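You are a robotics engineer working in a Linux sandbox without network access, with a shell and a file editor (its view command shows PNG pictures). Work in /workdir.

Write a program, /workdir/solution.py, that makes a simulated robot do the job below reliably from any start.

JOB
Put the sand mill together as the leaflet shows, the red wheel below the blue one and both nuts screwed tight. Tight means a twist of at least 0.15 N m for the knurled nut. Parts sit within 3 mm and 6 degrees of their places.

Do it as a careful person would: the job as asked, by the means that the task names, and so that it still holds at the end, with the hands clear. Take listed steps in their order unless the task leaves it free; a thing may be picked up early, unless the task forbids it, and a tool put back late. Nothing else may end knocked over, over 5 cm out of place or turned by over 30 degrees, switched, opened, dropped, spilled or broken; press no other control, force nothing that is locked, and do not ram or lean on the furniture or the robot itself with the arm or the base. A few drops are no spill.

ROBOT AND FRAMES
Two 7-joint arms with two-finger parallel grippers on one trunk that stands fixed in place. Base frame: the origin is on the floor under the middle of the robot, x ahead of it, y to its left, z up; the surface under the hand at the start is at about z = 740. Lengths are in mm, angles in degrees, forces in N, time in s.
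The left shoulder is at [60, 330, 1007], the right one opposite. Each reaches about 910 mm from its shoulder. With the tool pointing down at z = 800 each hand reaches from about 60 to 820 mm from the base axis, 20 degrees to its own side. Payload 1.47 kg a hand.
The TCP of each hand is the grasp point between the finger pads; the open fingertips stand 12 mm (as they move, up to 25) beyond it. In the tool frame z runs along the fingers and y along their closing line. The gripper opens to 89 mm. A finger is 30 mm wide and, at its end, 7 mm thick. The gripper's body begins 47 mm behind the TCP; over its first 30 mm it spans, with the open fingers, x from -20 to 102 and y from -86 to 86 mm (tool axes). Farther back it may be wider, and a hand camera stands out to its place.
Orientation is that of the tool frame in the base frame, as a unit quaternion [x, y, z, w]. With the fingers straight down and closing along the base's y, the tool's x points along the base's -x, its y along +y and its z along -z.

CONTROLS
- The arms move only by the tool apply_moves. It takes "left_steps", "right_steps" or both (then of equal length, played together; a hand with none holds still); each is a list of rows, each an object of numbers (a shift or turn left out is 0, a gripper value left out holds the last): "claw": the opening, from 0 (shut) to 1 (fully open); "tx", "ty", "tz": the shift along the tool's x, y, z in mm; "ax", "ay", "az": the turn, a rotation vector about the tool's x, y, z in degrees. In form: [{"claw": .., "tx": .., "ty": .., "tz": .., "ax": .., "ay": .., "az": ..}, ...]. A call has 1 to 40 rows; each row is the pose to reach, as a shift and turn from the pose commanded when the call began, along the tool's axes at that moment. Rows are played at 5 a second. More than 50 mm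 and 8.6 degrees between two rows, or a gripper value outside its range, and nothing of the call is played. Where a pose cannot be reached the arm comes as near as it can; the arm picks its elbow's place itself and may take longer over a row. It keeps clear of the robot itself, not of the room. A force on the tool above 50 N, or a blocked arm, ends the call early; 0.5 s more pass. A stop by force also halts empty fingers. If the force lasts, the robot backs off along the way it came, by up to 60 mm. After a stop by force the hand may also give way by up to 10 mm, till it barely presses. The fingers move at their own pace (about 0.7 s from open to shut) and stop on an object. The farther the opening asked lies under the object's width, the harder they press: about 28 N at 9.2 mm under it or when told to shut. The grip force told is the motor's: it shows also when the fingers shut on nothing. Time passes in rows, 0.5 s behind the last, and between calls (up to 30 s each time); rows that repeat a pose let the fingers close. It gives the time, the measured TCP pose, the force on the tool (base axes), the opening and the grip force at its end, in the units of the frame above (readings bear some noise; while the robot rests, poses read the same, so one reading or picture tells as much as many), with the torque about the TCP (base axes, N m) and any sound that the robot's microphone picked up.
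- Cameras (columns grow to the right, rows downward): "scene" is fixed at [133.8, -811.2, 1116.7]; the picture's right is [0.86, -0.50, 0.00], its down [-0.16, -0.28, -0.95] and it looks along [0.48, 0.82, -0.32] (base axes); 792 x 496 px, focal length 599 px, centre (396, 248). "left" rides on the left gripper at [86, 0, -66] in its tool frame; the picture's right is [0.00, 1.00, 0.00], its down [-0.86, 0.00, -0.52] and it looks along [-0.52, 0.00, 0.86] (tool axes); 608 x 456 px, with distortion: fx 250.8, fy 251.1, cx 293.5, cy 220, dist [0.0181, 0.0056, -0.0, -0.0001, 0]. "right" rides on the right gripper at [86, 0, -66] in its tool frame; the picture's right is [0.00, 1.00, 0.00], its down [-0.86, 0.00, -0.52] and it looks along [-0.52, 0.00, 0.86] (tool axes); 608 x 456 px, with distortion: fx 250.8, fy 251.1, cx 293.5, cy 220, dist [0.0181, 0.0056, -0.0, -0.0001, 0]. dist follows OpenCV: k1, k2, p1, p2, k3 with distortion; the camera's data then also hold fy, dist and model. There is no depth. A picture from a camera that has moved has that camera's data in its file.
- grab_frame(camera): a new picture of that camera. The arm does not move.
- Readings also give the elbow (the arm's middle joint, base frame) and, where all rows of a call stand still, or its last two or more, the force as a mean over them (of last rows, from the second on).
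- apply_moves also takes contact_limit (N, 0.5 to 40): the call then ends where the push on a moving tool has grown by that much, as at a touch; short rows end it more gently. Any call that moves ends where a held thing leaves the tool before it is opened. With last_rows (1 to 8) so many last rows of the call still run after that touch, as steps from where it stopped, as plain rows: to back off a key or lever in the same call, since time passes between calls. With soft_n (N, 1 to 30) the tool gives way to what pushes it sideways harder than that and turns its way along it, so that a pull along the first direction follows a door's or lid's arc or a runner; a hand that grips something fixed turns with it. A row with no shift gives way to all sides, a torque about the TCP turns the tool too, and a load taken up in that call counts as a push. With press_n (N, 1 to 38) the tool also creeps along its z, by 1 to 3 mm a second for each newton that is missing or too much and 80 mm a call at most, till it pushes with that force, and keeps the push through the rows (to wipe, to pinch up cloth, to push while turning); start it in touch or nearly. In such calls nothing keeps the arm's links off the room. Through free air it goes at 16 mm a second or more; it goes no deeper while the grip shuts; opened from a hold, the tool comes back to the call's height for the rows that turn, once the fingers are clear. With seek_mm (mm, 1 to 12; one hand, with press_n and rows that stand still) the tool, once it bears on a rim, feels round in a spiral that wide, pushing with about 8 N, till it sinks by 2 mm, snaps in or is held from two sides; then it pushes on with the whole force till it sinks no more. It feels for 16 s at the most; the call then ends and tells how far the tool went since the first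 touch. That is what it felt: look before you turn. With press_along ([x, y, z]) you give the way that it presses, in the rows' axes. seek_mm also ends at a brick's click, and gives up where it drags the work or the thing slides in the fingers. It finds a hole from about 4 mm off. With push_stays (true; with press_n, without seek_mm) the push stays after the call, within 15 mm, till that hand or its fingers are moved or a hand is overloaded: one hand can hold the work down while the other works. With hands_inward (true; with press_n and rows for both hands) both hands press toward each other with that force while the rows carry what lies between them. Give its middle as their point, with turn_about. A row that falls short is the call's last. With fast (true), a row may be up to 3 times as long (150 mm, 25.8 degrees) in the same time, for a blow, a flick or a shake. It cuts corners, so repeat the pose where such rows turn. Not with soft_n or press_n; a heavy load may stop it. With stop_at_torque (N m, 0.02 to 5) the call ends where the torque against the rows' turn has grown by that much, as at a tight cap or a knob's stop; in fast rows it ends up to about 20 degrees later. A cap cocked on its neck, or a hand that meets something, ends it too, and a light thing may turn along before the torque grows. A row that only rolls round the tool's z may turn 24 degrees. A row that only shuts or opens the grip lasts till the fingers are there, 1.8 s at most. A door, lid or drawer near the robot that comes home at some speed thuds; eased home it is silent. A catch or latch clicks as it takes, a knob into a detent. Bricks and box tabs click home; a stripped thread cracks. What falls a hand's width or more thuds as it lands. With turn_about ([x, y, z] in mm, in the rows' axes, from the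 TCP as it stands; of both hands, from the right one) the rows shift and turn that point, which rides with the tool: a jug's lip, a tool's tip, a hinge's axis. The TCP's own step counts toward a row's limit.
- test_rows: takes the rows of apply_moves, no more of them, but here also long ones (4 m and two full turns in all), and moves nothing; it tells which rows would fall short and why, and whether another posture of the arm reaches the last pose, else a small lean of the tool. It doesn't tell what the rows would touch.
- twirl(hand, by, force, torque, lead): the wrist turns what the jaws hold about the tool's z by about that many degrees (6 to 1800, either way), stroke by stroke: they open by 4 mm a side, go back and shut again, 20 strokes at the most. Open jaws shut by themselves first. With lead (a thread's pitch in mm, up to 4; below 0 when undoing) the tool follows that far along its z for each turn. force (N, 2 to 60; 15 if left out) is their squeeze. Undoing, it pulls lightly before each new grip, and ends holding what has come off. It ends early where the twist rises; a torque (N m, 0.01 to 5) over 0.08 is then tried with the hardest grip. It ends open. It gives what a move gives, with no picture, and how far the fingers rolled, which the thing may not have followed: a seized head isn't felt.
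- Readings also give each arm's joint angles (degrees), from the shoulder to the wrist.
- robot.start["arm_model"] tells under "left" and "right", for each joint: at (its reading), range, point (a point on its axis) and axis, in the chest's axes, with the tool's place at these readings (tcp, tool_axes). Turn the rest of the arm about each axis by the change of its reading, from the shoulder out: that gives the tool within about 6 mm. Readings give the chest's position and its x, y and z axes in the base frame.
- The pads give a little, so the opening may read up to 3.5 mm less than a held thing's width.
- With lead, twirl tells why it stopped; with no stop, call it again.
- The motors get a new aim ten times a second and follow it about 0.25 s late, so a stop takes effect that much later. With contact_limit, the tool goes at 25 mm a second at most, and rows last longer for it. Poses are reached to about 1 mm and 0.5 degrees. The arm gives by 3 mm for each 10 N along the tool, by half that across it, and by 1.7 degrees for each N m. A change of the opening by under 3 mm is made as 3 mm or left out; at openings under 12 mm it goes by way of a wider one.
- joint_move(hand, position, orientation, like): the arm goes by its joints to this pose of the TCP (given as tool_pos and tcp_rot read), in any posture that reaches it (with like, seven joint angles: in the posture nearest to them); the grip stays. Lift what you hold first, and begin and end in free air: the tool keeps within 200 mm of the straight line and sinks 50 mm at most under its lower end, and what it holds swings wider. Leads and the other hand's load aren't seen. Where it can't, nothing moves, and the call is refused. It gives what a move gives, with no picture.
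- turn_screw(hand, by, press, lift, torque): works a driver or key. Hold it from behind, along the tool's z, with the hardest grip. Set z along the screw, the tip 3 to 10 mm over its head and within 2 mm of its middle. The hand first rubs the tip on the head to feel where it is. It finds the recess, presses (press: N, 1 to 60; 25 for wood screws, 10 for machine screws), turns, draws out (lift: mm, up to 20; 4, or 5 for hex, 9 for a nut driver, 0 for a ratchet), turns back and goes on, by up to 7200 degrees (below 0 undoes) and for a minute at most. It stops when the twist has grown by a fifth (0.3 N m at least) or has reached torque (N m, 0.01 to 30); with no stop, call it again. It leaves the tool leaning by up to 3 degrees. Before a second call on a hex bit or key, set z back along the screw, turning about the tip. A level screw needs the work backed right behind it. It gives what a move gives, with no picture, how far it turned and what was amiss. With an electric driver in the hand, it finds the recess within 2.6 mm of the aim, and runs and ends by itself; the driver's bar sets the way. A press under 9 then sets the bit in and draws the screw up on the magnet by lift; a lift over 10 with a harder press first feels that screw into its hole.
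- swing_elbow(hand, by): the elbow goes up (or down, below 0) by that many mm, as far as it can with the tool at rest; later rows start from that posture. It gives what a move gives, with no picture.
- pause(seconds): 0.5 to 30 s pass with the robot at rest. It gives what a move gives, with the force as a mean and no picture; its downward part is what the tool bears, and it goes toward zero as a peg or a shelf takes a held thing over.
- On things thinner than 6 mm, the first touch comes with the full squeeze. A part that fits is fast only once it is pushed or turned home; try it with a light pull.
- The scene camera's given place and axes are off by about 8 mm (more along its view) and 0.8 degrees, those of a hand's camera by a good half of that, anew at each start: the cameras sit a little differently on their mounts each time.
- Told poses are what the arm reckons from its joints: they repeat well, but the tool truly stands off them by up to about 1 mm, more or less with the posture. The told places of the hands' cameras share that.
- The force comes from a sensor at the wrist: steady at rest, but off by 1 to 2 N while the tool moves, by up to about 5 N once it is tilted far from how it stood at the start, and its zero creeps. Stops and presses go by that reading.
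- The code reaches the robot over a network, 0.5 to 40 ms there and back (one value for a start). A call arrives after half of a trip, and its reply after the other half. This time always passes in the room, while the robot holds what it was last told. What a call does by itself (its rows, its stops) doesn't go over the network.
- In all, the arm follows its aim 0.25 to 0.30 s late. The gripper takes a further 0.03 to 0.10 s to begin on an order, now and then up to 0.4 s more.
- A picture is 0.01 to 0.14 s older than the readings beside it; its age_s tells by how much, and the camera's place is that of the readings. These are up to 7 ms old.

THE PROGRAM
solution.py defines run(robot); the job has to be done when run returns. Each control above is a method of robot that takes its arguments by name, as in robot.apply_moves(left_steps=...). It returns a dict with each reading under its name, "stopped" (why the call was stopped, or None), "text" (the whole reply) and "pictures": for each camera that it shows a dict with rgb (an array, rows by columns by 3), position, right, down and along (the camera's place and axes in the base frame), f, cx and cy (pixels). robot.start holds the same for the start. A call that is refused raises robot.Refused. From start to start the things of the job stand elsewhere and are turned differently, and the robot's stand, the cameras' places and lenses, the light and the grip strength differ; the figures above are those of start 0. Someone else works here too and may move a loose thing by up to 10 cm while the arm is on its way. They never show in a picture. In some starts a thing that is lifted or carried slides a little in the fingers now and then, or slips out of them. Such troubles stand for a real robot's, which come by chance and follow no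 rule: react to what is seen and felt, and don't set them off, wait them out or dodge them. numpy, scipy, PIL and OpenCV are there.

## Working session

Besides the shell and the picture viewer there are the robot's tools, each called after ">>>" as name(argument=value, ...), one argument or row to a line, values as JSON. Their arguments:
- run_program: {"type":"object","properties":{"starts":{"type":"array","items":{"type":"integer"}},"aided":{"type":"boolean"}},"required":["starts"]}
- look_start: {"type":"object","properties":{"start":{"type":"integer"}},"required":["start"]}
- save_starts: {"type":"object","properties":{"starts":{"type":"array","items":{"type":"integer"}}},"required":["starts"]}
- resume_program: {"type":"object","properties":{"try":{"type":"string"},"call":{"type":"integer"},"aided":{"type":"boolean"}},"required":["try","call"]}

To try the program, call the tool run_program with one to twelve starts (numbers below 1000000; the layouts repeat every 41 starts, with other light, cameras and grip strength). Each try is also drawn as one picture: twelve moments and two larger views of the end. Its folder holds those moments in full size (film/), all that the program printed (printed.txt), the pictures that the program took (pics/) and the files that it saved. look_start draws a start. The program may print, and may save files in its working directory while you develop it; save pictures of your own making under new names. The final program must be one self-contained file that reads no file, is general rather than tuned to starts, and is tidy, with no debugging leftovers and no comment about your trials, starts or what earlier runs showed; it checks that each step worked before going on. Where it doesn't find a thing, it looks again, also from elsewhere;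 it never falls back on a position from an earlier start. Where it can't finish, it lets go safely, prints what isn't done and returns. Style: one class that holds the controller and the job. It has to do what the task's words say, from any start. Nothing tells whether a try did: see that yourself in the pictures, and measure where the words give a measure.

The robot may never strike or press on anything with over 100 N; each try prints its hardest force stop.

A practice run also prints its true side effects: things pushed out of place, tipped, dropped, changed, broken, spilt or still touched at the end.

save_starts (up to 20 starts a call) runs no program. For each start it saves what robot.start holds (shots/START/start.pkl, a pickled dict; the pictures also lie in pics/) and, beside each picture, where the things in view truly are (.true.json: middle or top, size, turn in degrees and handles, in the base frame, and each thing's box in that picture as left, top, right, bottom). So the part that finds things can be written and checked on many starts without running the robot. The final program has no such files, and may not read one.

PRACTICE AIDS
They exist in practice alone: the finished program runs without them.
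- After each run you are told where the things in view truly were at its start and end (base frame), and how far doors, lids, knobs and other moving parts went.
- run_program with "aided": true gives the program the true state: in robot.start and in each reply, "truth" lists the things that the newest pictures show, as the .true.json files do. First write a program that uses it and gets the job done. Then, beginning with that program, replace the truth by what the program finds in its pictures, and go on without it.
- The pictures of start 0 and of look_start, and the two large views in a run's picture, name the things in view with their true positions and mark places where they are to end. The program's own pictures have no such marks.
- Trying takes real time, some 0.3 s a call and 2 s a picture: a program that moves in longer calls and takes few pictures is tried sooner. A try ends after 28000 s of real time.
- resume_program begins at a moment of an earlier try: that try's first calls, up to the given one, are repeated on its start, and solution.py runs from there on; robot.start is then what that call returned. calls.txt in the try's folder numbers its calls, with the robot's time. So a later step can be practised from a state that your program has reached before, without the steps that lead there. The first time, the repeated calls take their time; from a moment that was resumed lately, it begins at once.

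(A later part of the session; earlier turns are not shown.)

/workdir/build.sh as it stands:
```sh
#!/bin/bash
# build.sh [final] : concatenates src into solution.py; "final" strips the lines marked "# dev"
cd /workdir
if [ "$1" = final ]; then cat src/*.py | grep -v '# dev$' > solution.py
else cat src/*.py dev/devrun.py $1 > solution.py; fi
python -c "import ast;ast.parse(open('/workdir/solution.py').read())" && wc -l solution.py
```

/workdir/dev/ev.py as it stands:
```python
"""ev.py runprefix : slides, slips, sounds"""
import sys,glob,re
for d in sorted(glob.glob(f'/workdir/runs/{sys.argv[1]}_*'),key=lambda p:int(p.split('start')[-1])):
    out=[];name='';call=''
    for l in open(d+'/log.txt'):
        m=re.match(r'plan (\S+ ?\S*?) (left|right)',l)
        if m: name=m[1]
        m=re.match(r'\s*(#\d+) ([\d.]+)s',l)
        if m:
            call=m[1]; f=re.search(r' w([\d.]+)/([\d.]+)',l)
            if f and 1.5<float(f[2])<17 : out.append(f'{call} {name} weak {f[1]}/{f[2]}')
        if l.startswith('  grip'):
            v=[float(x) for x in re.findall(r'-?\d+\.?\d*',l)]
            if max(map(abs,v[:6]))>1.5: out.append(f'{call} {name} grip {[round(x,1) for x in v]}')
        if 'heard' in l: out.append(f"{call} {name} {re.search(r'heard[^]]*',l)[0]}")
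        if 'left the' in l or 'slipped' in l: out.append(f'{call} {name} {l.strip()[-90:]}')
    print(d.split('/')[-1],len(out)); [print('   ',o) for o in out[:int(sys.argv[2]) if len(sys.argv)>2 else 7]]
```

```bash
cd /workdir && for r in 061_start183; do sed -n 1,45p runs/$r/log.txt | grep -E "grip|short|twirl|turns|apply" | cut -c1-190 | head -16; echo; done
```

```text
  grip [-0.07 -0.13 -2.98  0.02 -0.06  0.  ]
  #3 599.6s cpu2 apply_moves r n8 {'contact_limit': 6} pos[523.6, 84.0, 978.6] q[40, 31, 2, 73, -1, 76, -68] F[0.8, 0.3, -0.2] M[-0.03, 0.09, -0.02] w25.2/28.0  miss[-0.45  0.19 -0.22][-0.15
  grip [ 0.06 -0.08  0.03  0.    0.    0.  ]
  #5 601.0s cpu2 apply_moves r n2 {'contact_limit': 6} pos[524.4, 83.2, 975.5] q[40, 31, 2, 74, -1, 76, -68] F[0.9, 0.5, 0.2] M[-0.06, 0.12, -0.03] w25.2/27.2  miss[ 0.19 -0.49 -0.32][-0.22 
  #6 601.8s cpu2 apply_moves r n1 {'contact_limit': 6} pos[523.7, 84.3, 974.7] q[40, 31, 2, 74, -1, 76, -68] F[1.1, 0.3, 0.0] M[-0.04, 0.16, -0.03] w25.2/27.5  miss[-0.1   0.16  0.38][-0.22 
  #7 602.5s cpu2 apply_moves r n1 {'contact_limit': 6} pos[523.8, 84.0, 975.7] q[40, 31, 2, 74, -1, 76, -68] F[1.1, 0.3, -0.1] M[-0.04, 0.15, -0.02] w25.2/27.1  miss[-0.09  0.19 -0.12][-0.22
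  #8 604.1s cpu2 apply_moves r n5 {'contact_limit': 6} pos[524.1, 84.3, 967.0] q[40, 31, 2, 75, -1, 74, -68] F[-0.5, -0.1, 5.6] M[-0.08, 0.21, -0.04] w25.2/27.6  miss[0.21 0.49 4.18][-0.06 -
  short [0.28 0.47 0.18]
  #9 605.7s cpu2 apply_moves r n2  pos[524.2, 84.2, 967.1] q[40, 31, 2, 75, -1, 74, -68] F[1.0, 0.6, -0.2] M[-0.08, 0.13, -0.01] w33.9/0.1  miss[ 0.1 -0.1  0.1][0. 0. 0.]
  #10 606.5s cpu2 apply_moves r n1  pos[524.3, 84.3, 966.0] q[40, 31, 2, 75, -1, 74, -68] F[0.9, 0.6, -0.1] M[-0.1, 0.11, -0.02] w33.9/0.0  miss[ 0.2   0.   -3.98][0. 0. 0.]
  #11 607.3s cpu2 apply_moves r n1  pos[523.3, 84.0, 970.0] q[40, 31, 2, 75, -1, 75, -68] F[0.9, 0.2, -0.2] M[-0.02, 0.11, -0.04] w33.9/0.1  miss[-0.8  -0.3   0.02][0. 0. 0.]
  #12 670.4s cpu2 twirl r n0 {'by': 1800, 'lead': 1.0, 'force': 15, 'torque': 0.08} pos[523.4, 84.0, 967.7] q[53, 31, -16, 76, 9, 74, 166] F[0.5, 0.1, 0.1] M[-0.01, 0.04, -0.01] w38.5/0.1 
  #13 731.7s cpu2 twirl r n0 {'by': 1800, 'lead': 1.0, 'force': 15, 'torque': 0.08} pos[524.1, 83.0, 966.5] q[50, 30, -11, 77, 6, 73, 159] F[1.0, 0.1, -0.2] M[-0.01, 0.13, 0.0] w38.5/0.0 
  #14 754.6s cpu2 twirl r n0 {'by': 1800, 'lead': 1.0, 'force': 15, 'torque': 0.08} pos[524.2, 83.2, 966.5] q[41, 31, 1, 75, 0, 74, 89] F[0.7, 0.3, -0.3] M[-0.05, 0.09, -0.01] w38.5/0.1 the 
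  #15 767.1s cpu2 twirl r n0 {'by': 1800, 'lead': 1.0, 'force': 15, 'torque': 0.24} pos[524.0, 83.9, 966.3] q[44, 31, -4, 75, 2, 74, 115] F[0.8, 0.2, 0.0] M[-0.03, 0.08, 0.0] w38.5/0.1 the t
  turns (5.877777777777778, 0.030555555555555555) ('the twist at the wrist rose to the torque asked for', 'the twist at the wrist rose to the torque asked for')
```

```bash
cd /workdir && ./build.sh && rm -rf src_061 && cp -r src src_061 && awk 'length>120 && !/# dev$/' src/*.py | head
```

```text
1926 solution.py
```

>>> run_program(
  starts=[193,194,195,196,197,198,199,200,201,202,203,204],
)

```text
start 193: the program ran to its end; ended at 914 s after 344 calls; force stops 0; side effects: none; picture: runs/062_start193/film.png
truly, at the start (base frame, mm): mill base middle [620.0, 138.0, 751.0], turned -141.0 degrees; catch tub middle [428.0, 103.0, 755.0], turned -79.0 degrees; mill side middle [642.0, 365.0, 847.0], turned -90.0 degrees; mill side middle [642.0, 295.0, 847.0], turned -90.0 degrees; paddle wheel middle [439.0, 340.0, 779.0], turned -90.0 degrees; paddle wheel middle [511.0, 340.0, 779.0], turned -90.0 degrees; mill bridge middle [570.0, -110.0, 763.0], turned -87.0 degrees; mill funnel middle [724.0, -30.0, 771.0], turned -144.0 degrees; mill sieve middle [783.0, -299.0, 750.0], turned 119.0 degrees; knurled nut middle [687.0, -112.0, 746.0], turned -12.0 degrees; knurled nut middle [665.0, -172.0, 746.0], turned -79.0 degrees
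truly, at the end (base frame, mm): mill base middle [620.0, 142.0, 751.0], turned -140.0 degrees; catch tub middle [614.0, 151.0, 772.0], turned 130.0 degrees; mill side middle [588.0, 117.0, 847.0], turned -140.0 degrees; mill side middle [651.0, 170.0, 847.0], turned -140.0 degrees; paddle wheel middle [601.0, 166.0, 824.0], turned 40.0 degrees; paddle wheel middle [628.0, 132.0, 884.0], turned -140.0 degrees; mill bridge middle [631.0, 129.0, 932.0], turned -140.0 degrees; mill funnel middle [621.0, 140.0, 954.0], turned -91.0 degrees; mill sieve middle [621.0, 140.0, 986.0], turned -171.0 degrees; knurled nut middle [675.0, 141.0, 943.0], turned -179.0 degrees; knurled nut middle [611.0, 89.0, 943.0], turned 138.0 degrees
Setback: the red wheel has slipped out of the fingers
The sand mill is built, and both nuts are tight.
t 913.6 cpu 85 pics 95

start 194: the program ran to its end; ended at 977 s after 376 calls; force stops 0; side effects: none; picture: runs/062_start194/film.png
truly, at the start (base frame, mm): mill base middle [528.0, 54.0, 751.0], turned 35.0 degrees; catch tub middle [368.0, -147.0, 755.0], turned 36.0 degrees; mill side middle [542.0, 265.0, 847.0], turned -90.0 degrees; mill side middle [542.0, 195.0, 847.0], turned -90.0 degrees; paddle wheel middle [338.0, 82.0, 768.0], turned -41.0 degrees; paddle wheel middle [554.0, 327.0, 768.0], turned -178.0 degrees; mill bridge middle [471.0, -202.0, 763.0], turned -91.0 degrees; mill funnel middle [602.0, -173.0, 771.0], turned 173.0 degrees; mill sieve middle [380.0, -250.0, 750.0], turned -22.0 degrees; knurled nut middle [568.0, -368.0, 746.0], turned 87.0 degrees; knurled nut middle [631.0, -254.0, 746.0], turned -151.0 degrees; leaflet middle [814.0, -65.0, 873.0], turned -93.0 degrees
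truly, at the end (base frame, mm): mill base middle [524.0, 54.0, 751.0], turned 35.0 degrees; catch tub middle [529.0, 45.0, 772.0], turned 35.0 degrees; mill side middle [558.0, 76.0, 848.0], turned 35.0 degrees; mill side middle [491.0, 29.0, 848.0], turned 35.0 degrees; paddle wheel middle [541.0, 29.0, 824.0], turned 35.0 degrees; paddle wheel middle [517.0, 64.0, 884.0], turned 35.0 degrees; mill bridge middle [515.0, 68.0, 932.0], turned 35.0 degrees; mill funnel middle [523.0, 56.0, 954.0], turned -161.0 degrees; mill sieve middle [523.0, 55.0, 986.0], turned -98.0 degrees; knurled nut middle [470.0, 60.0, 943.0], turned 94.0 degrees; knurled nut middle [537.0, 106.0, 943.0], turned -103.0 degrees
Setback: the sieve has slipped out of the fingers
Setback: the sieve isn't where it was
The sand mill is built, and both nuts are tight.
t 977.2 cpu 108 pics 100

start 195: the program ran to its end; ended at 1259 s after 554 calls; force stops 0; side effects: mill nut1 on the floor; picture: runs/062_start195/film.png
truly, at the start (base frame, mm): mill base middle [555.0, 120.0, 751.0], turned -15.0 degrees; catch tub middle [719.0, -29.0, 755.0], turned 49.0 degrees; mill side middle [642.0, 315.0, 847.0], turned -90.0 degrees; mill side middle [642.0, 245.0, 847.0], turned -90.0 degrees; paddle wheel middle [382.0, 174.0, 768.0], turned 70.0 degrees; paddle wheel middle [398.0, -37.0, 768.0], turned -77.0 degrees; mill bridge middle [570.0, -161.0, 763.0], turned -86.0 degrees; mill funnel middle [726.0, -291.0, 771.0], turned 6.0 degrees; mill sieve middle [487.0, -185.0, 750.0], turned 7.0 degrees; knurled nut middle [641.0, -88.0, 746.0], turned -98.0 degrees; knurled nut middle [744.0, -129.0, 746.0], turned 8.0 degrees
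truly, at the end (base frame, mm): mill base middle [557.0, 118.0, 751.0], turned -15.0 degrees; catch tub middle [555.0, 107.0, 772.0], turned 75.0 degrees; mill side middle [597.0, 107.0, 847.0], turned -15.0 degrees; mill side middle [517.0, 127.0, 847.0], turned -15.0 degrees; paddle wheel middle [550.0, 89.0, 824.0], turned 165.0 degrees; paddle wheel middle [560.0, 130.0, 884.0], turned -14.0 degrees; mill bridge middle [561.0, 134.0, 932.0], turned -14.0 degrees; mill funnel middle [726.0, -291.0, 771.0], turned 6.0 degrees; mill sieve middle [487.0, -185.0, 750.0], turned 7.0 degrees; knurled nut middle [526.0, 163.0, 943.0], turned -44.0 degrees
Setback: the nut 2 has slipped out of the fingers
Setback: the nut 2 isn't between the pads
Setback: the nut 2 isn't where it was
Setback: the nut 2 isn't between the pads
Setback: the nut 2 isn't where it was
Setback: the nut 2 isn't between the pads
Setback: the nut 2 isn't where it was
Setback: the nut 2 isn't between the pads
Setback: the nut 2 isn't where it was
Setback: the nut 2 isn't where it was
Not in place: nut 2, funnel, sieve
t 1259.0 cpu 208 pics 178

start 196: the program ran to its end; ended at 791 s after 291 calls; force stops 0; side effects: none; picture: runs/062_start196/film.png
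truly, at the start (base frame, mm): mill base middle [521.0, 60.0, 751.0], turned 92.0 degrees; catch tub middle [681.0, -89.0, 755.0], turned -155.0 degrees; mill side middle [642.0, 365.0, 847.0], turned -90.0 degrees; mill side middle [642.0, 295.0, 847.0], turned -90.0 degrees; paddle wheel middle [411.0, 216.0, 768.0], turned 78.0 degrees; paddle wheel middle [585.0, 466.0, 768.0], turned 17.0 degrees; mill bridge middle [568.0, -146.0, 763.0], turned -83.0 degrees; mill funnel middle [746.0, -235.0, 771.0], turned 123.0 degrees; mill sieve middle [451.0, -268.0, 750.0], turned 66.0 degrees; knurled nut middle [713.0, 5.0, 746.0], turned -51.0 degrees; knurled nut middle [603.0, -360.0, 746.0], turned 43.0 degrees
truly, at the end (base frame, mm): mill base middle [517.0, 64.0, 751.0], turned 91.0 degrees; catch tub middle [527.0, 65.0, 772.0], turned -179.0 degrees; mill side middle [517.0, 105.0, 847.0], turned 91.0 degrees; mill side middle [519.0, 22.0, 847.0], turned 92.0 degrees; paddle wheel middle [547.0, 64.0, 824.0], turned 91.0 degrees; paddle wheel middle [504.0, 63.0, 884.0], turned 91.0 degrees; mill bridge middle [501.0, 63.0, 932.0], turned 91.0 degrees; mill funnel middle [516.0, 64.0, 954.0], turned 149.0 degrees; mill sieve middle [517.0, 64.0, 986.0], turned 142.0 degrees; knurled nut middle [482.0, 21.0, 943.0], turned -83.0 degrees; knurled nut middle [481.0, 104.0, 943.0], turned -58.0 degrees
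The sand mill is built, and both nuts are tight.
t 790.8 cpu 68 pics 73

start 197: the program ran to its end; ended at 786 s after 294 calls; force stops 0; side effects: none; picture: runs/062_start197/film.png
truly, at the start (base frame, mm): mill base middle [475.0, -22.0, 751.0], turned 140.0 degrees; catch tub middle [396.0, -189.0, 755.0], turned -163.0 degrees; mill side middle [592.0, 265.0, 847.0], turned -90.0 degrees; mill side middle [592.0, 195.0, 847.0], turned -90.0 degrees; paddle wheel middle [551.0, 136.0, 768.0], turned -176.0 degrees; paddle wheel middle [354.0, 159.0, 768.0], turned -24.0 degrees; mill bridge middle [522.0, -215.0, 763.0], turned -91.0 degrees; mill funnel middle [675.0, -230.0, 771.0], turned 63.0 degrees; mill sieve middle [607.0, -415.0, 750.0], turned 9.0 degrees; knurled nut middle [626.0, -100.0, 746.0], turned 59.0 degrees; knurled nut middle [630.0, -36.0, 746.0], turned -172.0 degrees
truly, at the end (base frame, mm): mill base middle [471.0, -22.0, 751.0], turned 140.0 degrees; catch tub middle [477.0, -14.0, 772.0], turned -130.0 degrees; mill side middle [440.0, 5.0, 848.0], turned 140.0 degrees; mill side middle [503.0, -48.0, 847.0], turned 140.0 degrees; paddle wheel middle [490.0, 1.0, 824.0], turned 140.0 degrees; paddle wheel middle [463.0, -32.0, 884.0], turned 140.0 degrees; mill bridge middle [461.0, -35.0, 932.0], turned 140.0 degrees; mill funnel middle [470.0, -23.0, 954.0], turned -156.0 degrees; mill sieve middle [471.0, -23.0, 986.0], turned -43.0 degrees; knurled nut middle [417.0, -23.0, 943.0], turned 167.0 degrees; knurled nut middle [479.0, -76.0, 943.0], turned -20.0 degrees
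The sand mill is built, and both nuts are tight.
t 785.6 cpu 74 pics 73

start 198: the program ran to its end; ended at 944 s after 376 calls; force stops 0; side effects: none; picture: runs/062_start198/film.png
truly, at the start (base frame, mm): mill base middle [563.0, 32.0, 751.0], turned 100.0 degrees; catch tub middle [742.0, -50.0, 755.0], turned 118.0 degrees; mill side middle [692.0, 265.0, 847.0], turned -90.0 degrees; mill side middle [692.0, 195.0, 847.0], turned -90.0 degrees; paddle wheel middle [695.0, 353.0, 768.0], turned -43.0 degrees; paddle wheel middle [802.0, 282.0, 768.0], turned -85.0 degrees; mill bridge middle [623.0, -218.0, 763.0], turned -85.0 degrees; mill funnel middle [654.0, -401.0, 759.0], turned 79.0 degrees; mill sieve middle [485.0, -401.0, 750.0], turned -106.0 degrees; knurled nut middle [733.0, -204.0, 746.0], turned -112.0 degrees; knurled nut middle [451.0, -143.0, 746.0], turned 27.0 degrees
truly, at the end (base frame, mm): mill base middle [567.0, 31.0, 751.0], turned 100.0 degrees; catch tub middle [578.0, 33.0, 772.0], turned -170.0 degrees; mill side middle [560.0, 72.0, 847.0], turned 100.0 degrees; mill side middle [575.0, -9.0, 847.0], turned 100.0 degrees; paddle wheel middle [596.0, 38.0, 824.0], turned 101.0 degrees; paddle wheel middle [554.0, 30.0, 884.0], turned 101.0 degrees; mill bridge middle [550.0, 29.0, 932.0], turned -79.0 degrees; mill funnel middle [654.0, -401.0, 759.0], turned 79.0 degrees; mill sieve middle [485.0, -401.0, 750.0], turned -106.0 degrees; knurled nut middle [470.0, -379.0, 767.0], turned -26.0 degrees; knurled nut middle [540.0, -16.0, 943.0], turned -176.0 degrees
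Setback: the bridge has slipped out of the fingers
Setback: the bridge has slipped out of the fingers
Setback: no hand could bring the nut 2 to its place
Setback: no hand could bring the nut 2 to its place
Setback: no hand could bring the nut 2 to its place
Setback: no hand could bring the nut 2 to its place
Setback: no hand could bring the nut 2 to its place
Setback: no hand could bring the nut 2 to its place
Setback: no hand could bring the nut 2 to its place
Setback: no hand could bring the nut 2 to its place
Setback: no hand could bring the nut 2 to its place
Setback: no hand could bring the nut 2 to its place
Setback: no hand could bring the nut 2 to its place
Not in place: nut 2, funnel, sieve
t 943.9 cpu 163 pics 122

start 199: the program ran to its end; ended at 802 s after 285 calls; force stops 0; side effects: none; picture: runs/062_start199/film.png
truly, at the start (base frame, mm): mill base middle [571.0, -1.0, 751.0], turned 79.0 degrees; catch tub middle [368.0, -35.0, 755.0], turned -74.0 degrees; mill side middle [592.0, 215.0, 847.0], turned -90.0 degrees; mill side middle [592.0, 145.0, 847.0], turned -90.0 degrees; paddle wheel middle [370.0, 110.0, 771.0], turned -117.0 degrees; paddle wheel middle [537.0, 293.0, 768.0], turned -169.0 degrees; mill bridge middle [514.0, -251.0, 763.0], turned -90.0 degrees; mill funnel middle [659.0, -229.0, 771.0], turned -85.0 degrees; mill sieve middle [630.0, -420.0, 750.0], turned -102.0 degrees; knurled nut middle [554.0, -128.0, 746.0], turned -70.0 degrees; knurled nut middle [438.0, -212.0, 746.0], turned 81.0 degrees; leaflet middle [867.0, -4.0, 873.0], turned -102.0 degrees
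truly, at the end (base frame, mm): mill base middle [576.0, 2.0, 751.0], turned 79.0 degrees; catch tub middle [587.0, 1.0, 772.0], turned 169.0 degrees; mill side middle [585.0, 43.0, 848.0], turned 79.0 degrees; mill side middle [570.0, -38.0, 847.0], turned 79.0 degrees; paddle wheel middle [606.0, -3.0, 824.0], turned 79.0 degrees; paddle wheel middle [564.0, 4.0, 884.0], turned 80.0 degrees; mill bridge middle [560.0, 6.0, 932.0], turned 80.0 degrees; mill funnel middle [575.0, 3.0, 954.0], turned -62.0 degrees; mill sieve middle [575.0, 4.0, 986.0], turned 93.0 degrees; knurled nut middle [549.0, 49.0, 943.0], turned -135.0 degrees; knurled nut middle [534.0, -31.0, 943.0], turned -157.0 degrees
The sand mill is built, and both nuts are tight.
t 801.6 cpu 75 pics 67

start 200: the program ran to its end; ended at 839 s after 319 calls; force stops 0; side effects: none; picture: runs/062_start200/film.png
truly, at the start (base frame, mm): mill base middle [637.0, -63.0, 751.0], turned -4.0 degrees; catch tub middle [783.0, -402.0, 755.0], turned 41.0 degrees; mill side middle [642.0, 215.0, 847.0], turned -90.0 degrees; mill side middle [642.0, 145.0, 847.0], turned -90.0 degrees; paddle wheel middle [515.0, 110.0, 768.0], turned -8.0 degrees; paddle wheel middle [420.0, -14.0, 768.0], turned -46.0 degrees; mill bridge middle [570.0, -298.0, 763.0], turned -81.0 degrees; mill funnel middle [679.0, -240.0, 771.0], turned 12.0 degrees; mill sieve middle [403.0, -250.0, 750.0], turned 104.0 degrees; knurled nut middle [853.0, -250.0, 746.0], turned 68.0 degrees; knurled nut middle [629.0, -480.0, 746.0], turned 85.0 degrees
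truly, at the end (base frame, mm): mill base middle [578.0, -47.0, 751.0], turned -3.0 degrees; catch tub middle [577.0, -57.0, 772.0], turned -3.0 degrees; mill side middle [619.0, -51.0, 848.0], turned -4.0 degrees; mill side middle [537.0, -46.0, 848.0], turned -4.0 degrees; paddle wheel middle [577.0, -78.0, 824.0], turned 177.0 degrees; paddle wheel middle [578.0, -35.0, 884.0], turned 177.0 degrees; mill bridge middle [579.0, -31.0, 932.0], turned -4.0 degrees; mill funnel middle [579.0, -46.0, 954.0], turned -132.0 degrees; mill sieve middle [578.0, -47.0, 986.0], turned -98.0 degrees; knurled nut middle [621.0, -14.0, 943.0], turned -17.0 degrees; knurled nut middle [539.0, -10.0, 943.0], turned -95.0 degrees
The sand mill is built, and both nuts are tight.
t 839.1 cpu 72 pics 73

start 201: the program ran to its end; ended at 832 s after 316 calls; force stops 0; side effects: none; picture: runs/062_start201/film.png
truly, at the start (base frame, mm): mill base middle [604.0, 20.0, 751.0], turned 155.0 degrees; catch tub middle [775.0, -309.0, 755.0], turned 56.0 degrees; mill side middle [642.0, 265.0, 847.0], turned -90.0 degrees; mill side middle [642.0, 195.0, 847.0], turned -90.0 degrees; paddle wheel middle [540.0, 357.0, 768.0], turned 28.0 degrees; paddle wheel middle [511.0, 240.0, 779.0], turned -90.0 degrees; mill bridge middle [570.0, -210.0, 763.0], turned -87.0 degrees; mill funnel middle [716.0, -197.0, 771.0], turned 150.0 degrees; mill sieve middle [442.0, -117.0, 750.0], turned -27.0 degrees; knurled nut middle [451.0, -212.0, 746.0], turned 155.0 degrees; knurled nut middle [642.0, -165.0, 746.0], turned -121.0 degrees; leaflet middle [839.0, 122.0, 873.0], turned -90.0 degrees
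truly, at the end (base frame, mm): mill base middle [609.0, 23.0, 751.0], turned 155.0 degrees; catch tub middle [614.0, 32.0, 772.0], turned -115.0 degrees; mill side middle [572.0, 40.0, 848.0], turned 155.0 degrees; mill side middle [647.0, 6.0, 848.0], turned 155.0 degrees; paddle wheel middle [621.0, 50.0, 824.0], turned 156.0 degrees; paddle wheel middle [604.0, 11.0, 884.0], turned -25.0 degrees; mill bridge middle [602.0, 7.0, 932.0], turned 156.0 degrees; mill funnel middle [608.0, 21.0, 954.0], turned 118.0 degrees; mill sieve middle [608.0, 21.0, 986.0], turned 86.0 degrees; knurled nut middle [632.0, -27.0, 943.0], turned -46.0 degrees; knurled nut middle [557.0, 7.0, 943.0], turned -141.0 degrees
Setback: the tub isn't between the pads
The sand mill is built, and both nuts are tight.
t 832.0 cpu 69 pics 84

start 202: the program ran to its end; ended at 779 s after 269 calls; force stops 0; side effects: none; picture: runs/062_start202/film.png
truly, at the start (base frame, mm): mill base middle [345.0, 94.0, 751.0], turned -102.0 degrees; catch tub middle [512.0, -440.0, 755.0], turned 21.0 degrees; mill side middle [542.0, 265.0, 847.0], turned -90.0 degrees; mill side middle [542.0, 195.0, 847.0], turned -90.0 degrees; paddle wheel middle [537.0, 102.0, 768.0], turned 30.0 degrees; paddle wheel middle [331.0, -89.0, 768.0], turned -134.0 degrees; mill bridge middle [461.0, -205.0, 763.0], turned -88.0 degrees; mill funnel middle [543.0, -75.0, 771.0], turned 38.0 degrees; mill sieve middle [356.0, -244.0, 750.0], turned 179.0 degrees; knurled nut middle [564.0, 9.0, 746.0], turned -18.0 degrees; knurled nut middle [291.0, -273.0, 746.0], turned -125.0 degrees
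truly, at the end (base frame, mm): mill base middle [342.0, 91.0, 751.0], turned -102.0 degrees; mill side middle [333.0, 51.0, 848.0], turned -102.0 degrees; mill side middle [350.0, 132.0, 848.0], turned -103.0 degrees; paddle wheel middle [313.0, 98.0, 824.0], turned -102.0 degrees; paddle wheel middle [354.0, 88.0, 884.0], turned 78.0 degrees; mill bridge middle [359.0, 87.0, 932.0], turned -102.0 degrees; mill funnel middle [344.0, 91.0, 954.0], turned -28.0 degrees; mill sieve middle [345.0, 91.0, 986.0], turned -120.0 degrees; knurled nut middle [368.0, 44.0, 943.0], turned 21.0 degrees; knurled nut middle [385.0, 124.0, 943.0], turned -95.0 degrees
The sand mill is built, and both nuts are tight.
t 779.2 cpu 62 pics 70

start 203: the program ran to its end; ended at 1283 s after 523 calls; force stops 0; side effects: none; picture: runs/062_start203/film.png
truly, at the start (base frame, mm): mill base middle [701.0, 13.0, 751.0], turned 1.0 degrees; catch tub middle [471.0, -153.0, 755.0], turned -92.0 degrees; mill side middle [692.0, 215.0, 847.0], turned -90.0 degrees; mill side middle [692.0, 145.0, 847.0], turned -90.0 degrees; paddle wheel middle [454.0, -19.0, 768.0], turned -121.0 degrees; paddle wheel middle [620.0, 292.0, 768.0], turned -108.0 degrees; mill bridge middle [623.0, -308.0, 761.0], turned -86.0 degrees; mill funnel middle [513.0, -341.0, 771.0], turned 112.0 degrees; mill sieve middle [574.0, -145.0, 750.0], turned 41.0 degrees; knurled nut middle [522.0, -440.0, 746.0], turned 76.0 degrees; knurled nut middle [685.0, -352.0, 746.0], turned -172.0 degrees
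truly, at the end (base frame, mm): mill base middle [606.0, 24.0, 751.0], turned 2.0 degrees; catch tub middle [607.0, 14.0, 772.0], turned -88.0 degrees; mill side middle [647.0, 24.0, 847.0], turned 2.0 degrees; mill side middle [565.0, 22.0, 847.0], turned 2.0 degrees; paddle wheel middle [607.0, -6.0, 824.0], turned -178.0 degrees; paddle wheel middle [606.0, 37.0, 884.0], turned -178.0 degrees; mill bridge middle [606.0, 41.0, 932.0], turned 2.0 degrees; mill funnel middle [607.0, 26.0, 954.0], turned 120.0 degrees; mill sieve middle [607.0, 26.0, 986.0], turned -35.0 degrees; knurled nut middle [564.0, 58.0, 943.0], turned -32.0 degrees; knurled nut middle [646.0, 61.0, 943.0], turned 158.0 degrees
Setback: the side 1 has slipped out of the fingers
Setback: no hand could bring the side 1 to its place
Setback: no hand could bring the side 1 to its place
Setback: no hand could bring the side 1 to its place
Setback: the red wheel isn't where it was
Setback: the nut 2 has slipped out of the fingers
The sand mill is built, and both nuts are tight.
t 1282.6 cpu 159 pics 151

start 204: the program ran to its end; ended at 811 s after 310 calls; force stops 0; side effects: none; picture: runs/062_start204/film.png
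truly, at the start (base frame, mm): mill base middle [648.0, 22.0, 751.0], turned -41.0 degrees; catch tub middle [498.0, -168.0, 755.0], turned 3.0 degrees; mill side middle [692.0, 315.0, 847.0], turned -90.0 degrees; mill side middle [692.0, 245.0, 847.0], turned -90.0 degrees; paddle wheel middle [461.0, 182.0, 768.0], turned -32.0 degrees; paddle wheel middle [561.0, 290.0, 779.0], turned -90.0 degrees; mill bridge middle [613.0, -159.0, 763.0], turned -89.0 degrees; mill funnel middle [769.0, -328.0, 771.0], turned 9.0 degrees; mill sieve middle [480.0, 43.0, 750.0], turned -65.0 degrees; knurled nut middle [496.0, -48.0, 746.0], turned -125.0 degrees; knurled nut middle [791.0, 8.0, 746.0], turned 28.0 degrees
truly, at the end (base frame, mm): mill base middle [600.0, 84.0, 751.0], turned -40.0 degrees; catch tub middle [593.0, 75.0, 772.0], turned 50.0 degrees; mill side middle [631.0, 57.0, 847.0], turned -40.0 degrees; mill side middle [568.0, 110.0, 848.0], turned -40.0 degrees; paddle wheel middle [581.0, 61.0, 824.0], turned -40.0 degrees; paddle wheel middle [608.0, 94.0, 884.0], turned -40.0 degrees; mill bridge middle [611.0, 97.0, 932.0], turned -40.0 degrees; mill funnel middle [602.0, 86.0, 954.0], turned 63.0 degrees; mill sieve middle [602.0, 86.0, 986.0], turned 136.0 degrees; knurled nut middle [654.0, 85.0, 943.0], turned -135.0 degrees; knurled nut middle [592.0, 138.0, 943.0], turned -97.0 degrees
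The sand mill is built, and both nuts are tight.
t 811.0 cpu 69 pics 72
```

```bash
cd /workdir && python dev/ev.py 062 12 | cut -c1-150; awk '/plan nut 2/{c++} c>=1' runs/062_start195/log.txt | grep -v -E "guess|follow|review" | head -70 | cut -c1-230
```

```text
062_start193 7
    #112 red wheel grip [1.2, 0.2, 35.7, -0.0, 1.0, -0.1]
    #114 red wheel ow 1 (left hand): the held thing left the tool; the commanded pose is now the measured one
    #114 red wheel  1 (left hand): the held thing left the tool; the commanded pose is now the measured one']
    #114 red wheel SETBACK the red wheel has slipped out of the fingers
    #147 red wheel grip [0.8, 0.1, 3.9, -0.1, -0.3, 0.0]
    #169 blue wheel grip [0.0, 0.1, 3.6, 0.0, 0.0, -0.0]
    #327 sieve grip [-1.8, 0.0, -0.4, -0.1, 5.6, -0.0]
062_start194 5
    #164 bridge grip [0.0, 0.0, 3.8, -0.0, 0.1, 0.0]
    #256 sieve pped (left hand): the held thing left the tool; the commanded pose is now the measured one
    #256 sieve heard: thud', 'stopped (left hand): the held thing left the tool; the commanded pose is now the measured one'
    #256 sieve ed (left hand): the held thing left the tool; the commanded pose is now the measured one']
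    #256 sieve SETBACK the sieve has slipped out of the fingers
062_start195 8
    #51 tub grip [-1.7, 0.1, 5.0, -0.1, 1.7, 0.1]
    #119 red wheel grip [1.2, 0.0, 4.1, -0.1, -0.7, -0.0]
    #142 blue wheel grip [-0.2, 0.0, 5.8, 0.0, 0.5, -0.0]
    #207 nut 1 grip [-0.1, -0.0, -2.2, 0.0, -0.1, 0.0]
    #259 nut 2 ped (right hand): the held thing left the tool; the commanded pose is now the measured one
    #259 nut 2 heard: thud', 'stopped (right hand): the held thing left the tool; the commanded pose is now the measured one'
    #259 nut 2 d (right hand): the held thing left the tool; the commanded pose is now the measured one']
    #259 nut 2 SETBACK the nut 2 has slipped out of the fingers
062_start196 0
062_start197 3
    #72 side 1 grip [-0.4, -0.1, 4.0, -0.0, 0.3, 0.1]
    #95 side 2 grip [0.2, -0.0, 6.0, 0.0, -0.0, 0.1]
    #164 bridge grip [-0.1, 0.0, 7.1, -0.0, 0.2, 0.1]
062_start198 9
    #50 tub grip [-1.2, 0.1, 3.2, -0.0, 0.9, 0.1]
    #158 bridge ped (right hand): the held thing left the tool; the commanded pose is now the measured one
    #158 bridge heard: thud', 'stopped (right hand): the held thing left the tool; the commanded pose is now the measured one'
    #158 bridge d (right hand): the held thing left the tool; the commanded pose is now the measured one']
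    #158 bridge SETBACK the bridge has slipped out of the fingers
    #193 bridge pped (left hand): the held thing left the tool; the commanded pose is now the measured one
    #193 bridge heard: thud', 'stopped (left hand): the held thing left the tool; the commanded pose is now the measured one'
    #193 bridge ed (left hand): the held thing left the tool; the commanded pose is now the measured one']
    #193 bridge SETBACK the bridge has slipped out of the fingers
062_start199 0
062_start200 1
    #131 red wheel grip [2.0, 0.0, 4.7, -0.1, -2.3, 0.1]
062_start201 0
062_start202 0
062_start203 7
    #83 side 1 pped (left hand): the held thing left the tool; the commanded pose is now the measured one
    #83 side 1 ed (left hand): the held thing left the tool; the commanded pose is now the measured one']
    #83 side 1 SETBACK the side 1 has slipped out of the fingers
    #328 red wheel grip [1.6, 0.2, 4.3, -0.1, -0.8, 0.0]
    #423 nut 2 w 5 (right hand): the held thing left the tool; the commanded pose is now the measured one
    #423 nut 2 5 (right hand): the held thing left the tool; the commanded pose is now the measured one']
    #423 nut 2 SETBACK the nut 2 has slipped out of the fingers
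062_start204 0
plan nut 2 right 12.2 [ 744.2  -129.09  769.09  -69.7   155.89    6.1 ] [ 360.12   69.54  769.09 -137.65  105.62   12.04] False
  #249 591.3s cpu68 apply_moves r n2  pos[299.7, -499.9, 1089.9] q[-36, -36, 0, 128, 0, 87, 95] F[-0.1, 0.0, 0.1] M[0.0, -0.02, 0.01] w34.4/0.1  miss[-0.3  0.1 -0.1][ 0.05 -0.1  -0.2 ]
  #250 594.1s cpu68 joint_move l n0  pos[299.7, 500.2, 1090.1] q[-35, -36, 0, 128, 0, 87, 95] F[-0.5, -0.5, 0.2] M[0.1, -0.06, -0.01] w34.4/0.0  miss[-0.3  0.2  0.1][ 0.16 -0.2   0.2 ]
  #251 597.4s cpu68 joint_move r n0  pos[737.6, -136.3, 823.4] q[15, 50, 0, 70, 7, 52, 143] F[-0.2, 0.1, 0.3] M[-0.01, -0.02, 0.0] w34.4/0.0  miss[-0.23 -0.09  0.14][-0.25 -0.16 -0.01]
  #252 look right v63 view-aim [-0.23 -0.09  0.14] [-0.23 -0.12 -0.01]
  sight [-0.85  1.18 -0.01] [-0.02  0.03  6.17] 1.0
  collar 1.0051452 42.57
  #253 599.1s cpu69 apply_moves r n1  pos[737.6, -136.0, 823.8] q[13, 50, 1, 69, 7, 54, 136] F[-0.4, -0.1, 0.0] M[0.02, -0.06, -0.02] w34.8/0.0  miss[-0.26 -0.32  0.55][ 0.16 -0.01  0.03]
  #254 603.4s cpu69 apply_moves r n19 {'contact_limit': 6} pos[742.9, -127.8, 768.9] q[14, 57, 1, 66, 7, 50, 136] F[-0.3, 0.3, 0.0] M[-0.05, -0.05, -0.02] w34.4/0.0  miss[-0.5   0.14 -0.18][ 0.16 -0.01  0.03]
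  #255 604.6s cpu69 apply_moves r n2  pos[742.9, -127.7, 769.1] q[14, 57, 1, 66, 7, 50, 136] F[-0.4, 0.1, 0.6] M[-0.02, -0.04, -0.02] w25.2/21.5  miss[-0.5   0.24  0.02][ 0.16 -0.01  0.03]
  #256 606.0s cpu69 apply_moves r n4  pos[743.3, -127.9, 804.6] q[14, 54, 1, 66, 7, 53, 136] F[-0.2, 0.2, -0.1] M[-0.03, -0.03, -0.01] w25.2/21.7  miss[-0.1   0.04 -0.48][ 0.16 -0.01  0.03]
  #257 look right v64 view-aim [-0.1   0.04 -0.48] [ 0.18 -0.04 -0.03]
  grip [ 0.05  0.11  0.08 -0.    0.04  0.  ]
plan nut 2 right 11.34 [ 743.4  -127.94  805.08  -78.09  152.13    6.83] [ 360.12   69.54  769.09 -137.65  105.62   12.04] False
  #258 610.5s cpu71 joint_move r n0  pos[579.7, -176.0, 895.5] q[14, 13, 0, 115, 9, 44, 134] F[-0.4, 0.0, -0.1] M[0.01, -0.06, -0.01] w25.2/21.8  miss[-0.68  0.15  0.42][ 0.16 -0.01  0.03]
  #259 612.3s cpu71 joint_move r n0  pos[360.2, 69.4, 833.7] q[51, 13, 0, 126, 13, 35, 116] F[0.0, 0.1, 0.0] M[-0.01, 0.0, 0.0] w14.4/0.0 stopped (right hand): the held thing left the tool; the commanded pose is now the measured o
     TEXT ['heard: thud', 'stopped (right hand): the held thing left the tool; the commanded pose is now the measured one']
SETBACK the nut 2 has slipped out of the fingers
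  #260 613.3s cpu71 pause l n0 {'seconds': 0.5} pos[300.1, 500.1, 1090.3] q[-35, -36, 0, 128, 0, 87, 95] F[-0.3, -0.1, 0.2] M[0.04, -0.02, -0.01] w34.4/0.1 
  #261 614.3s cpu71 joint_move r n0  pos[362.0, 59.6, 892.4] q[51, 6, -1, 125, 11, 44, 117] F[0.0, 0.4, -0.3] M[-0.07, 0.0, 0.01] w14.4/0.0  miss[-0.61  0.23 -0.43][ 0.09 -0.07 -0.01]
  #262 616.7s cpu71 joint_move r n0  pos[299.6, -499.5, 1090.6] q[-36, -36, 0, 128, 0, 87, 95] F[-0.5, 0.3, 0.4] M[-0.05, -0.08, 0.01] w14.4/0.0  miss[-0.4  0.5  0.6][ 0.15 -0.31 -0.31]
  #263 618.7s cpu71 joint_move l n0  pos[400.4, 399.9, 1070.4] q[-13, -25, 1, 124, 0, 81, 148] F[-0.5, -0.1, 0.2] M[0.04, -0.06, -0.01] w34.4/0.1  miss[ 0.4 -0.1  0.4][ 0.02  0.11 -0.28]
  #264 look left v65 view-aim [ 0.4 -0.1  0.4] [ 0.04  0.14 -0.24]
  #265 620.5s cpu71 joint_move l n0  pos[540.7, 400.0, 1069.9] q[-7, 1, -1, 99, 0, 80, 102] F[-0.1, -0.3, 0.0] M[0.07, -0.02, -0.01] w34.4/0.1  miss[ 0.7  0.  -0.1][ 0.25 -0.04 -0.21]
  #266 look left v66 view-aim [ 0.7  0.  -0.1] [ 0.24 -0.12 -0.17]
  #267 622.5s cpu71 joint_move l n0  pos[619.9, 219.6, 1070.3] q[11, 20, 0, 74, 0, 86, 151] F[-0.3, 0.9, 0.0] M[-0.11, -0.03, 0.0] w34.4/0.0  miss[-0.1 -0.4  0.3][0.12 0.32 0.23]
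  #268 look left v67 view-aim [-0.1 -0.4  0.3] [0.13 0.23 0.2 ]
  #269 629.0s cpu72 joint_move l n0  pos[590.0, 110.4, 1070.1] q[21, 20, 2, 74, -1, 86, -137] F[-0.2, 0.1, 0.5] M[0.0, -0.01, 0.01] w34.4/0.0  miss[0.  0.4 0.1][-0.09 -0.13  0.15]
  #270 look left v68 view-aim [0.  0.4 0.1] [-0.05 -0.12  0.23]
  #271 630.7s cpu72 joint_move l n0  pos[419.8, 130.2, 1069.8] q[29, -13, 0, 114, 0, 79, -151] F[-0.2, -0.1, -0.2] M[0.05, -0.01, -0.01] w34.4/0.0  miss[-0.2  0.2 -0.2][-0.11 -0.23 -0.  ]
  #272 look left v69 view-aim [-0.2  0.2 -0.2] [-0.05 -0.15  0.04]
  #273 636.3s cpu72 joint_move l n0  pos[299.9, 499.8, 1090.2] q[-36, -36, 1, 128, 1, 87, 94] F[-0.1, -0.2, 0.3] M[0.06, 0.0, 0.0] w34.4/0.1  miss[-0.1 -0.2  0.2][-0.1  -0.21  0.1 ]
  #274 638.2s cpu72 joint_move r n0  pos[400.2, -399.3, 1069.6] q[-13, -26, 1, 125, 0, 81, 148] F[0.0, -0.1, -0.1] M[0.02, 0.01, 0.0] w14.4/0.0  miss[ 0.2  0.7 -0.4][-0.23 -0.04 -0.19]
  #275 look right v70 view-aim [ 0.2  0.7 -0.4] [-0.12 -0.04 -0.16]
  #276 640.1s cpu72 joint_move r n0  pos[539.8, -400.0, 1069.8] q[-7, 1, -1, 98, 0, 80, 101] F[-0.3, -0.2, 0.4] M[0.02, -0.04, -0.01] w14.4/0.1  miss[-0.2  0.  -0.2][0.03 0.16 0.21]
  #277 look right v71 view-aim [-0.2  0.  -0.2] [0.13 0.18 0.22]
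  #278 641.9s cpu72 joint_move r n0  pos[620.0, -219.4, 1069.4] q[11, 19, 0, 75, 0, 85, 152] F[-0.3, -0.1, -0.1] M[0.01, -0.04, 0.0] w14.4/0.1  miss[ 0.   0.6 -0.6][-0.18 -0.19 -0.23]
  #279 look right v72 view-aim [ 0.   0.6 -0.6] [-0.07 -0.21 -0.2 ]
  #280 648.4s cpu72 joint_move r n0  pos[589.8, -109.2, 1069.7] q[19, 20, 5, 74, -2, 86, -136] F[-0.2, -0.4, 0.1] M[0.06, -0.04, 0.0] w14.4/0.0  miss[-0.2  0.8 -0.3][-0.04 -0.23 -0.28]
  #281 look right v73 view-aim [-0.2  0.8 -0.3] [-0.01 -0.2  -0.24]
  #282 650.2s cpu72 joint_move r n0  pos[419.3, -130.0, 1070.2] q[28, -13, 0, 114, 0, 79, -151] F[-0.3, 0.2, 0.0] M[-0.04, -0.04, 0.01] w14.4/0.0  miss[-0.7  0.   0.2][ 0.11 -0.11 -0.11]
  #283 look right v74 view-aim [-0.7  0.   0.2] [ 0.1  -0.07 -0.11]
  mill [ 0.22  0.09 -0.24  0.07 -0.03  0.38] 0.87
found nut 2 [ 383.37 -657.5   752.4    59.05   75.3   -59.28] 0.42
rough nut 2 [ 383.37 -657.5   752.4    59.05   75.3   -59.28] 0.42
  #284 661.6s cpu80 joint_move r n0  pos[354.2, -689.4, 865.4] q[-57, 9, -2, 124, 26, 53, -116] F[-0.4, 0.2, 0.2] M[-0.04, -0.05, -0.03] w14.4/0.2  miss[0.74 0.8  0.24][ 0.22 -0.03 -0.05]
  #285 look right v75 view-aim [0.74 0.8  0.24] [ 0.2  -0.07 -0.07]
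  #286 665.5s cpu80 joint_move r n0  pos[416.3, -689.7, 865.5] q[-44, 29, -1, 93, -1, 78, -4] F[-0.3, -0.8, 0.3] M[0.09, -0.05, -0.03] w14.4/0.1  miss[-0.05  0.5   0.34][-0.09 -0.12  0.  ]
  #287 look right v76 view-aim [-0.05  0.5   0.34] [ 0.02 -0.07 -0.02]
  #288 668.8s cpu80 joint_move r n0  pos[416.4, -636.8, 865.2] q[-28, 12, -6, 120, -22, 56, 121] F[0.1, -0.7, 0.2] M[0.09, 0.0, -0.03] w14.4/0.0  miss[0.05 0.64 0.04][-0.11  0.05 -0.1 ]
  #289 look right v77 view-aim [0.05 0.64 0.04] [-0.14 -0.03 -0.03]
close nut 2 [ 259.66  335.63  753.      1.15 -180.      0.  ] 0.07
  #290 677.6s cpu87 joint_move r n0  pos[300.3, -499.7, 1090.3] q[-35, -36, 0, 129, 0, 87, 95] F[-0.3, 0.1, 0.3] M[-0.02, -0.05, -0.01] w14.4/0.0  miss[0.3 0.3 0.3][-0.42 -0.19  0.05]
  #291 682.9s cpu87 joint_move l n0  pos[340.4, 469.6, 1099.7] q[-24, -32, -2, 124, -1, 88, -135] F[-0.4, 0.1, 0.0] M[0.01, -0.04, -0.01] w34.4/0.0  miss[ 0.4 -0.4 -0.3][ 0.09  0.07 -0.11]
  #292 look left v78 view-aim [ 0.4 -0.4 -0.3] [ 0.15 -0.   -0.07]
  #293 685.0s cpu88 joint_move l n0  pos[561.0, 500.1, 1060.3] q[-20, 10, 2, 89, 0, 81, -78] F[-0.3, -0.2, -0.2] M[0.06, -0.04, -0.01] w34.4/0.1  miss[1.  0.1 0.3][ 0.21  0.14 -0.1 ]
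  #294 look left v79 view-aim [1.  0.1 0.3] [ 0.21  0.05 -0.05]
  #295 687.5s cpu88 joint_move l n0  pos[630.3, 299.7, 1070.3] q[3, 20, 0, 74, 0, 86, 3] F[-0.1, 0.0, 0.2] M[0.01, -0.01, 0.0] w34.4/0.0  miss[ 0.3 -0.3  0.3][ 0.11  0.23 -0.11]
  #296 look left v80 view-aim [ 0.3 -0.3  0.3] [ 0.11  0.23 -0.06]
  #297 690.0s cpu88 joint_move l n0  pos[561.0, 30.8, 1070.1] q[30, 23, 1, 70, 0, 87, -39] F[-0.1, 0.1, 0.5] M[0.02, 0.0, -0.01] w34.4/0.0  miss[1.  0.8 0.1][-0.    0.   -0.05]
  #298 look left v81 view-aim [1.  0.8 0.1] [ 0.09 -0.05  0.06]
  #299 692.7s cpu88 joint_move l n0  pos[350.2, 60.0, 1089.8] q[41, -16, 1, 113, 0, 82, 12] F[-0.2, 0.5, 0.3] M[-0.04, -0.02, -0.01] w34.4/0.0  miss[ 0.2  0.  -0.2][-0.06 -0.22 -0.13]
  #300 look left v82 view-aim [ 0.2  0.  -0.2] [-0.07 -0.14 -0.02]
  #301 695.1s cpu88 joint_move l n0  pos[299.7, 500.1, 1090.2] q[-36, -36, 0, 129, 0, 87, 95] F[-0.2, 0.2, 0.0] M[-0.01, -0.02, -0.01] w34.4/0.0  miss[-0.3  0.1  0.2][ 0.11 -0.3   0.31]
  #302 700.4s cpu88 joint_move r n0  pos[340.2, -469.9, 1100.2] q[-23, -32, -2, 124, -1, 88, -135] F[0.0, -0.5, 0.1] M[0.07, 0.0, -0.01] w14.4/0.0  miss[0.2 0.1 0.2][-0.25  0.04  0.2 ]
  #303 look right v83 view-aim [0.2 0.1 0.2] [-0.2   0.08  0.25]
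  #304 702.4s cpu88 joint_move r n0  pos[560.8, -499.6, 1059.8] q[-20, 10, 2, 90, 0, 80, -79] F[0.6, 0.0, -0.1] M[0.01, 0.07, -0.01] w14.4/0.1  miss[ 0.8  0.4 -0.2][-0.06  0.1   0.1 ]
  #305 look right v84 view-aim [ 0.8  0.4 -0.2] [-0.02 -0.    0.11]
  #306 704.9s cpu88 joint_move r n0  pos[629.9, -300.2, 1070.3] q[3, 20, 0, 75, 0, 86, 3] F[-0.1, 0.0, 0.4] M[0.0, -0.03, 0.0] w14.4/0.0  miss[-0.1 -0.2  0.3][-0.11 -0.   -0.  ]
  #307 look right v85 view-aim [-0.1 -0.2  0.3] [-0.05  0.01  0.05]
```

```bash
cd /workdir && grep -E "^plan|SETBACK|^found|^rough|^close|shove|heard" runs/062_start198/log.txt | cut -c1-200 | tail -48
```

```text
found base 0.75
found rack 0.51
found red wheel [ 694.99  353.18  767.8  -102.47   39.98  102.55] 0.88
found blue wheel [802.18 282.57 767.8  -73.62  66.4   73.69] 0.84
found tub [742.5  -50.08 740.     0.     0.    27.72] 0.99
found bridge [ 623.84 -218.5   757.35    1.16   -1.15  -84.69] 0.93
found funnel [ 625.7  -400.2   748.27    0.73   69.01   -3.18] 0.81
found sieve [ 484.8  -401.25  740.     -0.      0.      0.29] 0.9
found nut 1 [ 450.67 -143.47  740.      0.      0.      0.34] 1.0
found nut 2 [ 733.   -204.63  740.     -0.      0.     -2.23] 1.0
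plan tub right 5.63 [ 742.53  -50.07  774.21 -171.82  -42.4   -15.03] [ 573.27   34.51  791.21 -110.53 -131.88   -9.67] True
plan tub right 4.71 [ 741.95  -50.27  803.96 -171.81  -42.32  -15.08] [ 573.29   34.27  791.48 -110.62 -131.99   -9.51] True
plan tub right 4.61 [ 573.65   33.39  821.47  133.82 -112.17    9.47] [ 572.98   34.72  794.85 -111.02 -132.57   -8.65] True
plan side 1 left 5.43 [ 712.18  195.07  905.68  127.41 -127.15   -0.  ] [ 554.38  -13.04  905.68 -115.24 -138.28   -0.  ] True
plan side 1 left 4.61 [ 712.57  194.73  945.75 -127.37  127.11   -0.08] [ 554.38  -13.04  905.68 -115.24 -138.28   -0.  ] True
plan side 2 left 5.28 [ 712.04  265.07  905.68  127.41 -127.15   -0.  ] [ 539.14   68.83  905.68 -115.23 -138.28   -0.  ] True
plan side 2 left 4.61 [ 712.64  264.95  945.73 -127.26  127.27   -0.05] [539.14  68.84 905.74 115.12 138.36   0.13] True
plan red wheel left 5.58 [ 695.04  353.23  802.84   72.44 -164.65    0.08] [602.24  38.28 858.51 177.69  16.17 -15.55] True
plan red wheel left 4.97 [ 694.92  353.09  848.83   71.67 -164.99    0.11] [602.24  38.28 858.51 177.69  16.17 -15.55] True
plan blue wheel left 6.07 [ 793.19  281.63  801.65 -177.47   -9.23  -23.28] [553.88  29.37 919.04 -16.16 179.27   0.  ] True
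plan blue wheel left 5.28 [ 792.88  281.54  872.65 -177.69   -7.37  -23.32] [553.88  29.37 919.04 -16.16 179.27   0.  ] True
plan bridge right 5.5 [ 623.29 -218.37  777.83 -116.56 -128.19  -11.81] [ 549.81   28.33  947.48  132.82 -111.16   11.62] True
plan bridge right 4.57 [ 622.65 -218.42  823.94 -116.46 -128.22  -11.59] [ 549.82   28.61  946.61  132.69 -110.85   11.37] True
     TEXT ['heard: thud', 'stopped (right hand): the held thing left the tool; the commanded pose is now the measured one']
SETBACK the bridge has slipped out of the fingers
found bridge [ 650.6  -116.69  743.18   -5.17    0.8    18.32] 0.92
plan bridge left 7.97 [ 650.75 -114.34  768.34  173.56   28.68   13.95] [ 549.88   28.42  952.28 -110.28 -132.07   -9.65] True
plan bridge left 5.63 [ 649.61 -112.97  814.12  173.6    28.7    14.14] [ 549.98   27.9   952.19 -110.12 -132.22   -9.57] True
     TEXT ['heard: thud', 'stopped (left hand): the held thing left the tool; the commanded pose is now the measured one']
SETBACK the bridge has slipped out of the fingers
found bridge [617.35 -91.42 740.    -0.     0.    20.2 ] 0.88
plan bridge right 9.28 [617.5  -91.36 765.28 -29.83 167.5    2.61] [ 550.09   28.49  952.28 -132.9   111.07   11.63] True
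plan bridge right 6.06 [617.03 -91.72 811.28 -29.74 167.56   2.59] [ 550.09   28.49  952.28 -132.9   111.07   11.63] True
plan nut 1 right 6.76 [ 450.96 -143.42  765.99 -105.26 -145.97   -0.04] [538.66 -15.83 963.87 115.54 138.03  -0.  ] True
plan nut 1 right 5.09 [ 451.11 -144.15  801.99  175.96  -37.87    0.02] [ 538.63  -16.31  963.84  138.   -115.52    0.04] True
plan nut 2 right 6.78 [ 733.58 -204.75  766.08  -57.84 -170.41   -0.03] [524.56  65.5  963.87 115.41 138.13  -0.  ] True
SETBACK no hand could bring the nut 2 to its place
SETBACK no hand could bring the nut 2 to its place
SETBACK no hand could bring the nut 2 to its place
SETBACK no hand could bring the nut 2 to its place
SETBACK no hand could bring the nut 2 to its place
SETBACK no hand could bring the nut 2 to its place
SETBACK no hand could bring the nut 2 to its place
SETBACK no hand could bring the nut 2 to its place
SETBACK no hand could bring the nut 2 to its place
SETBACK no hand could bring the nut 2 to its place
SETBACK no hand could bring the nut 2 to its place
```

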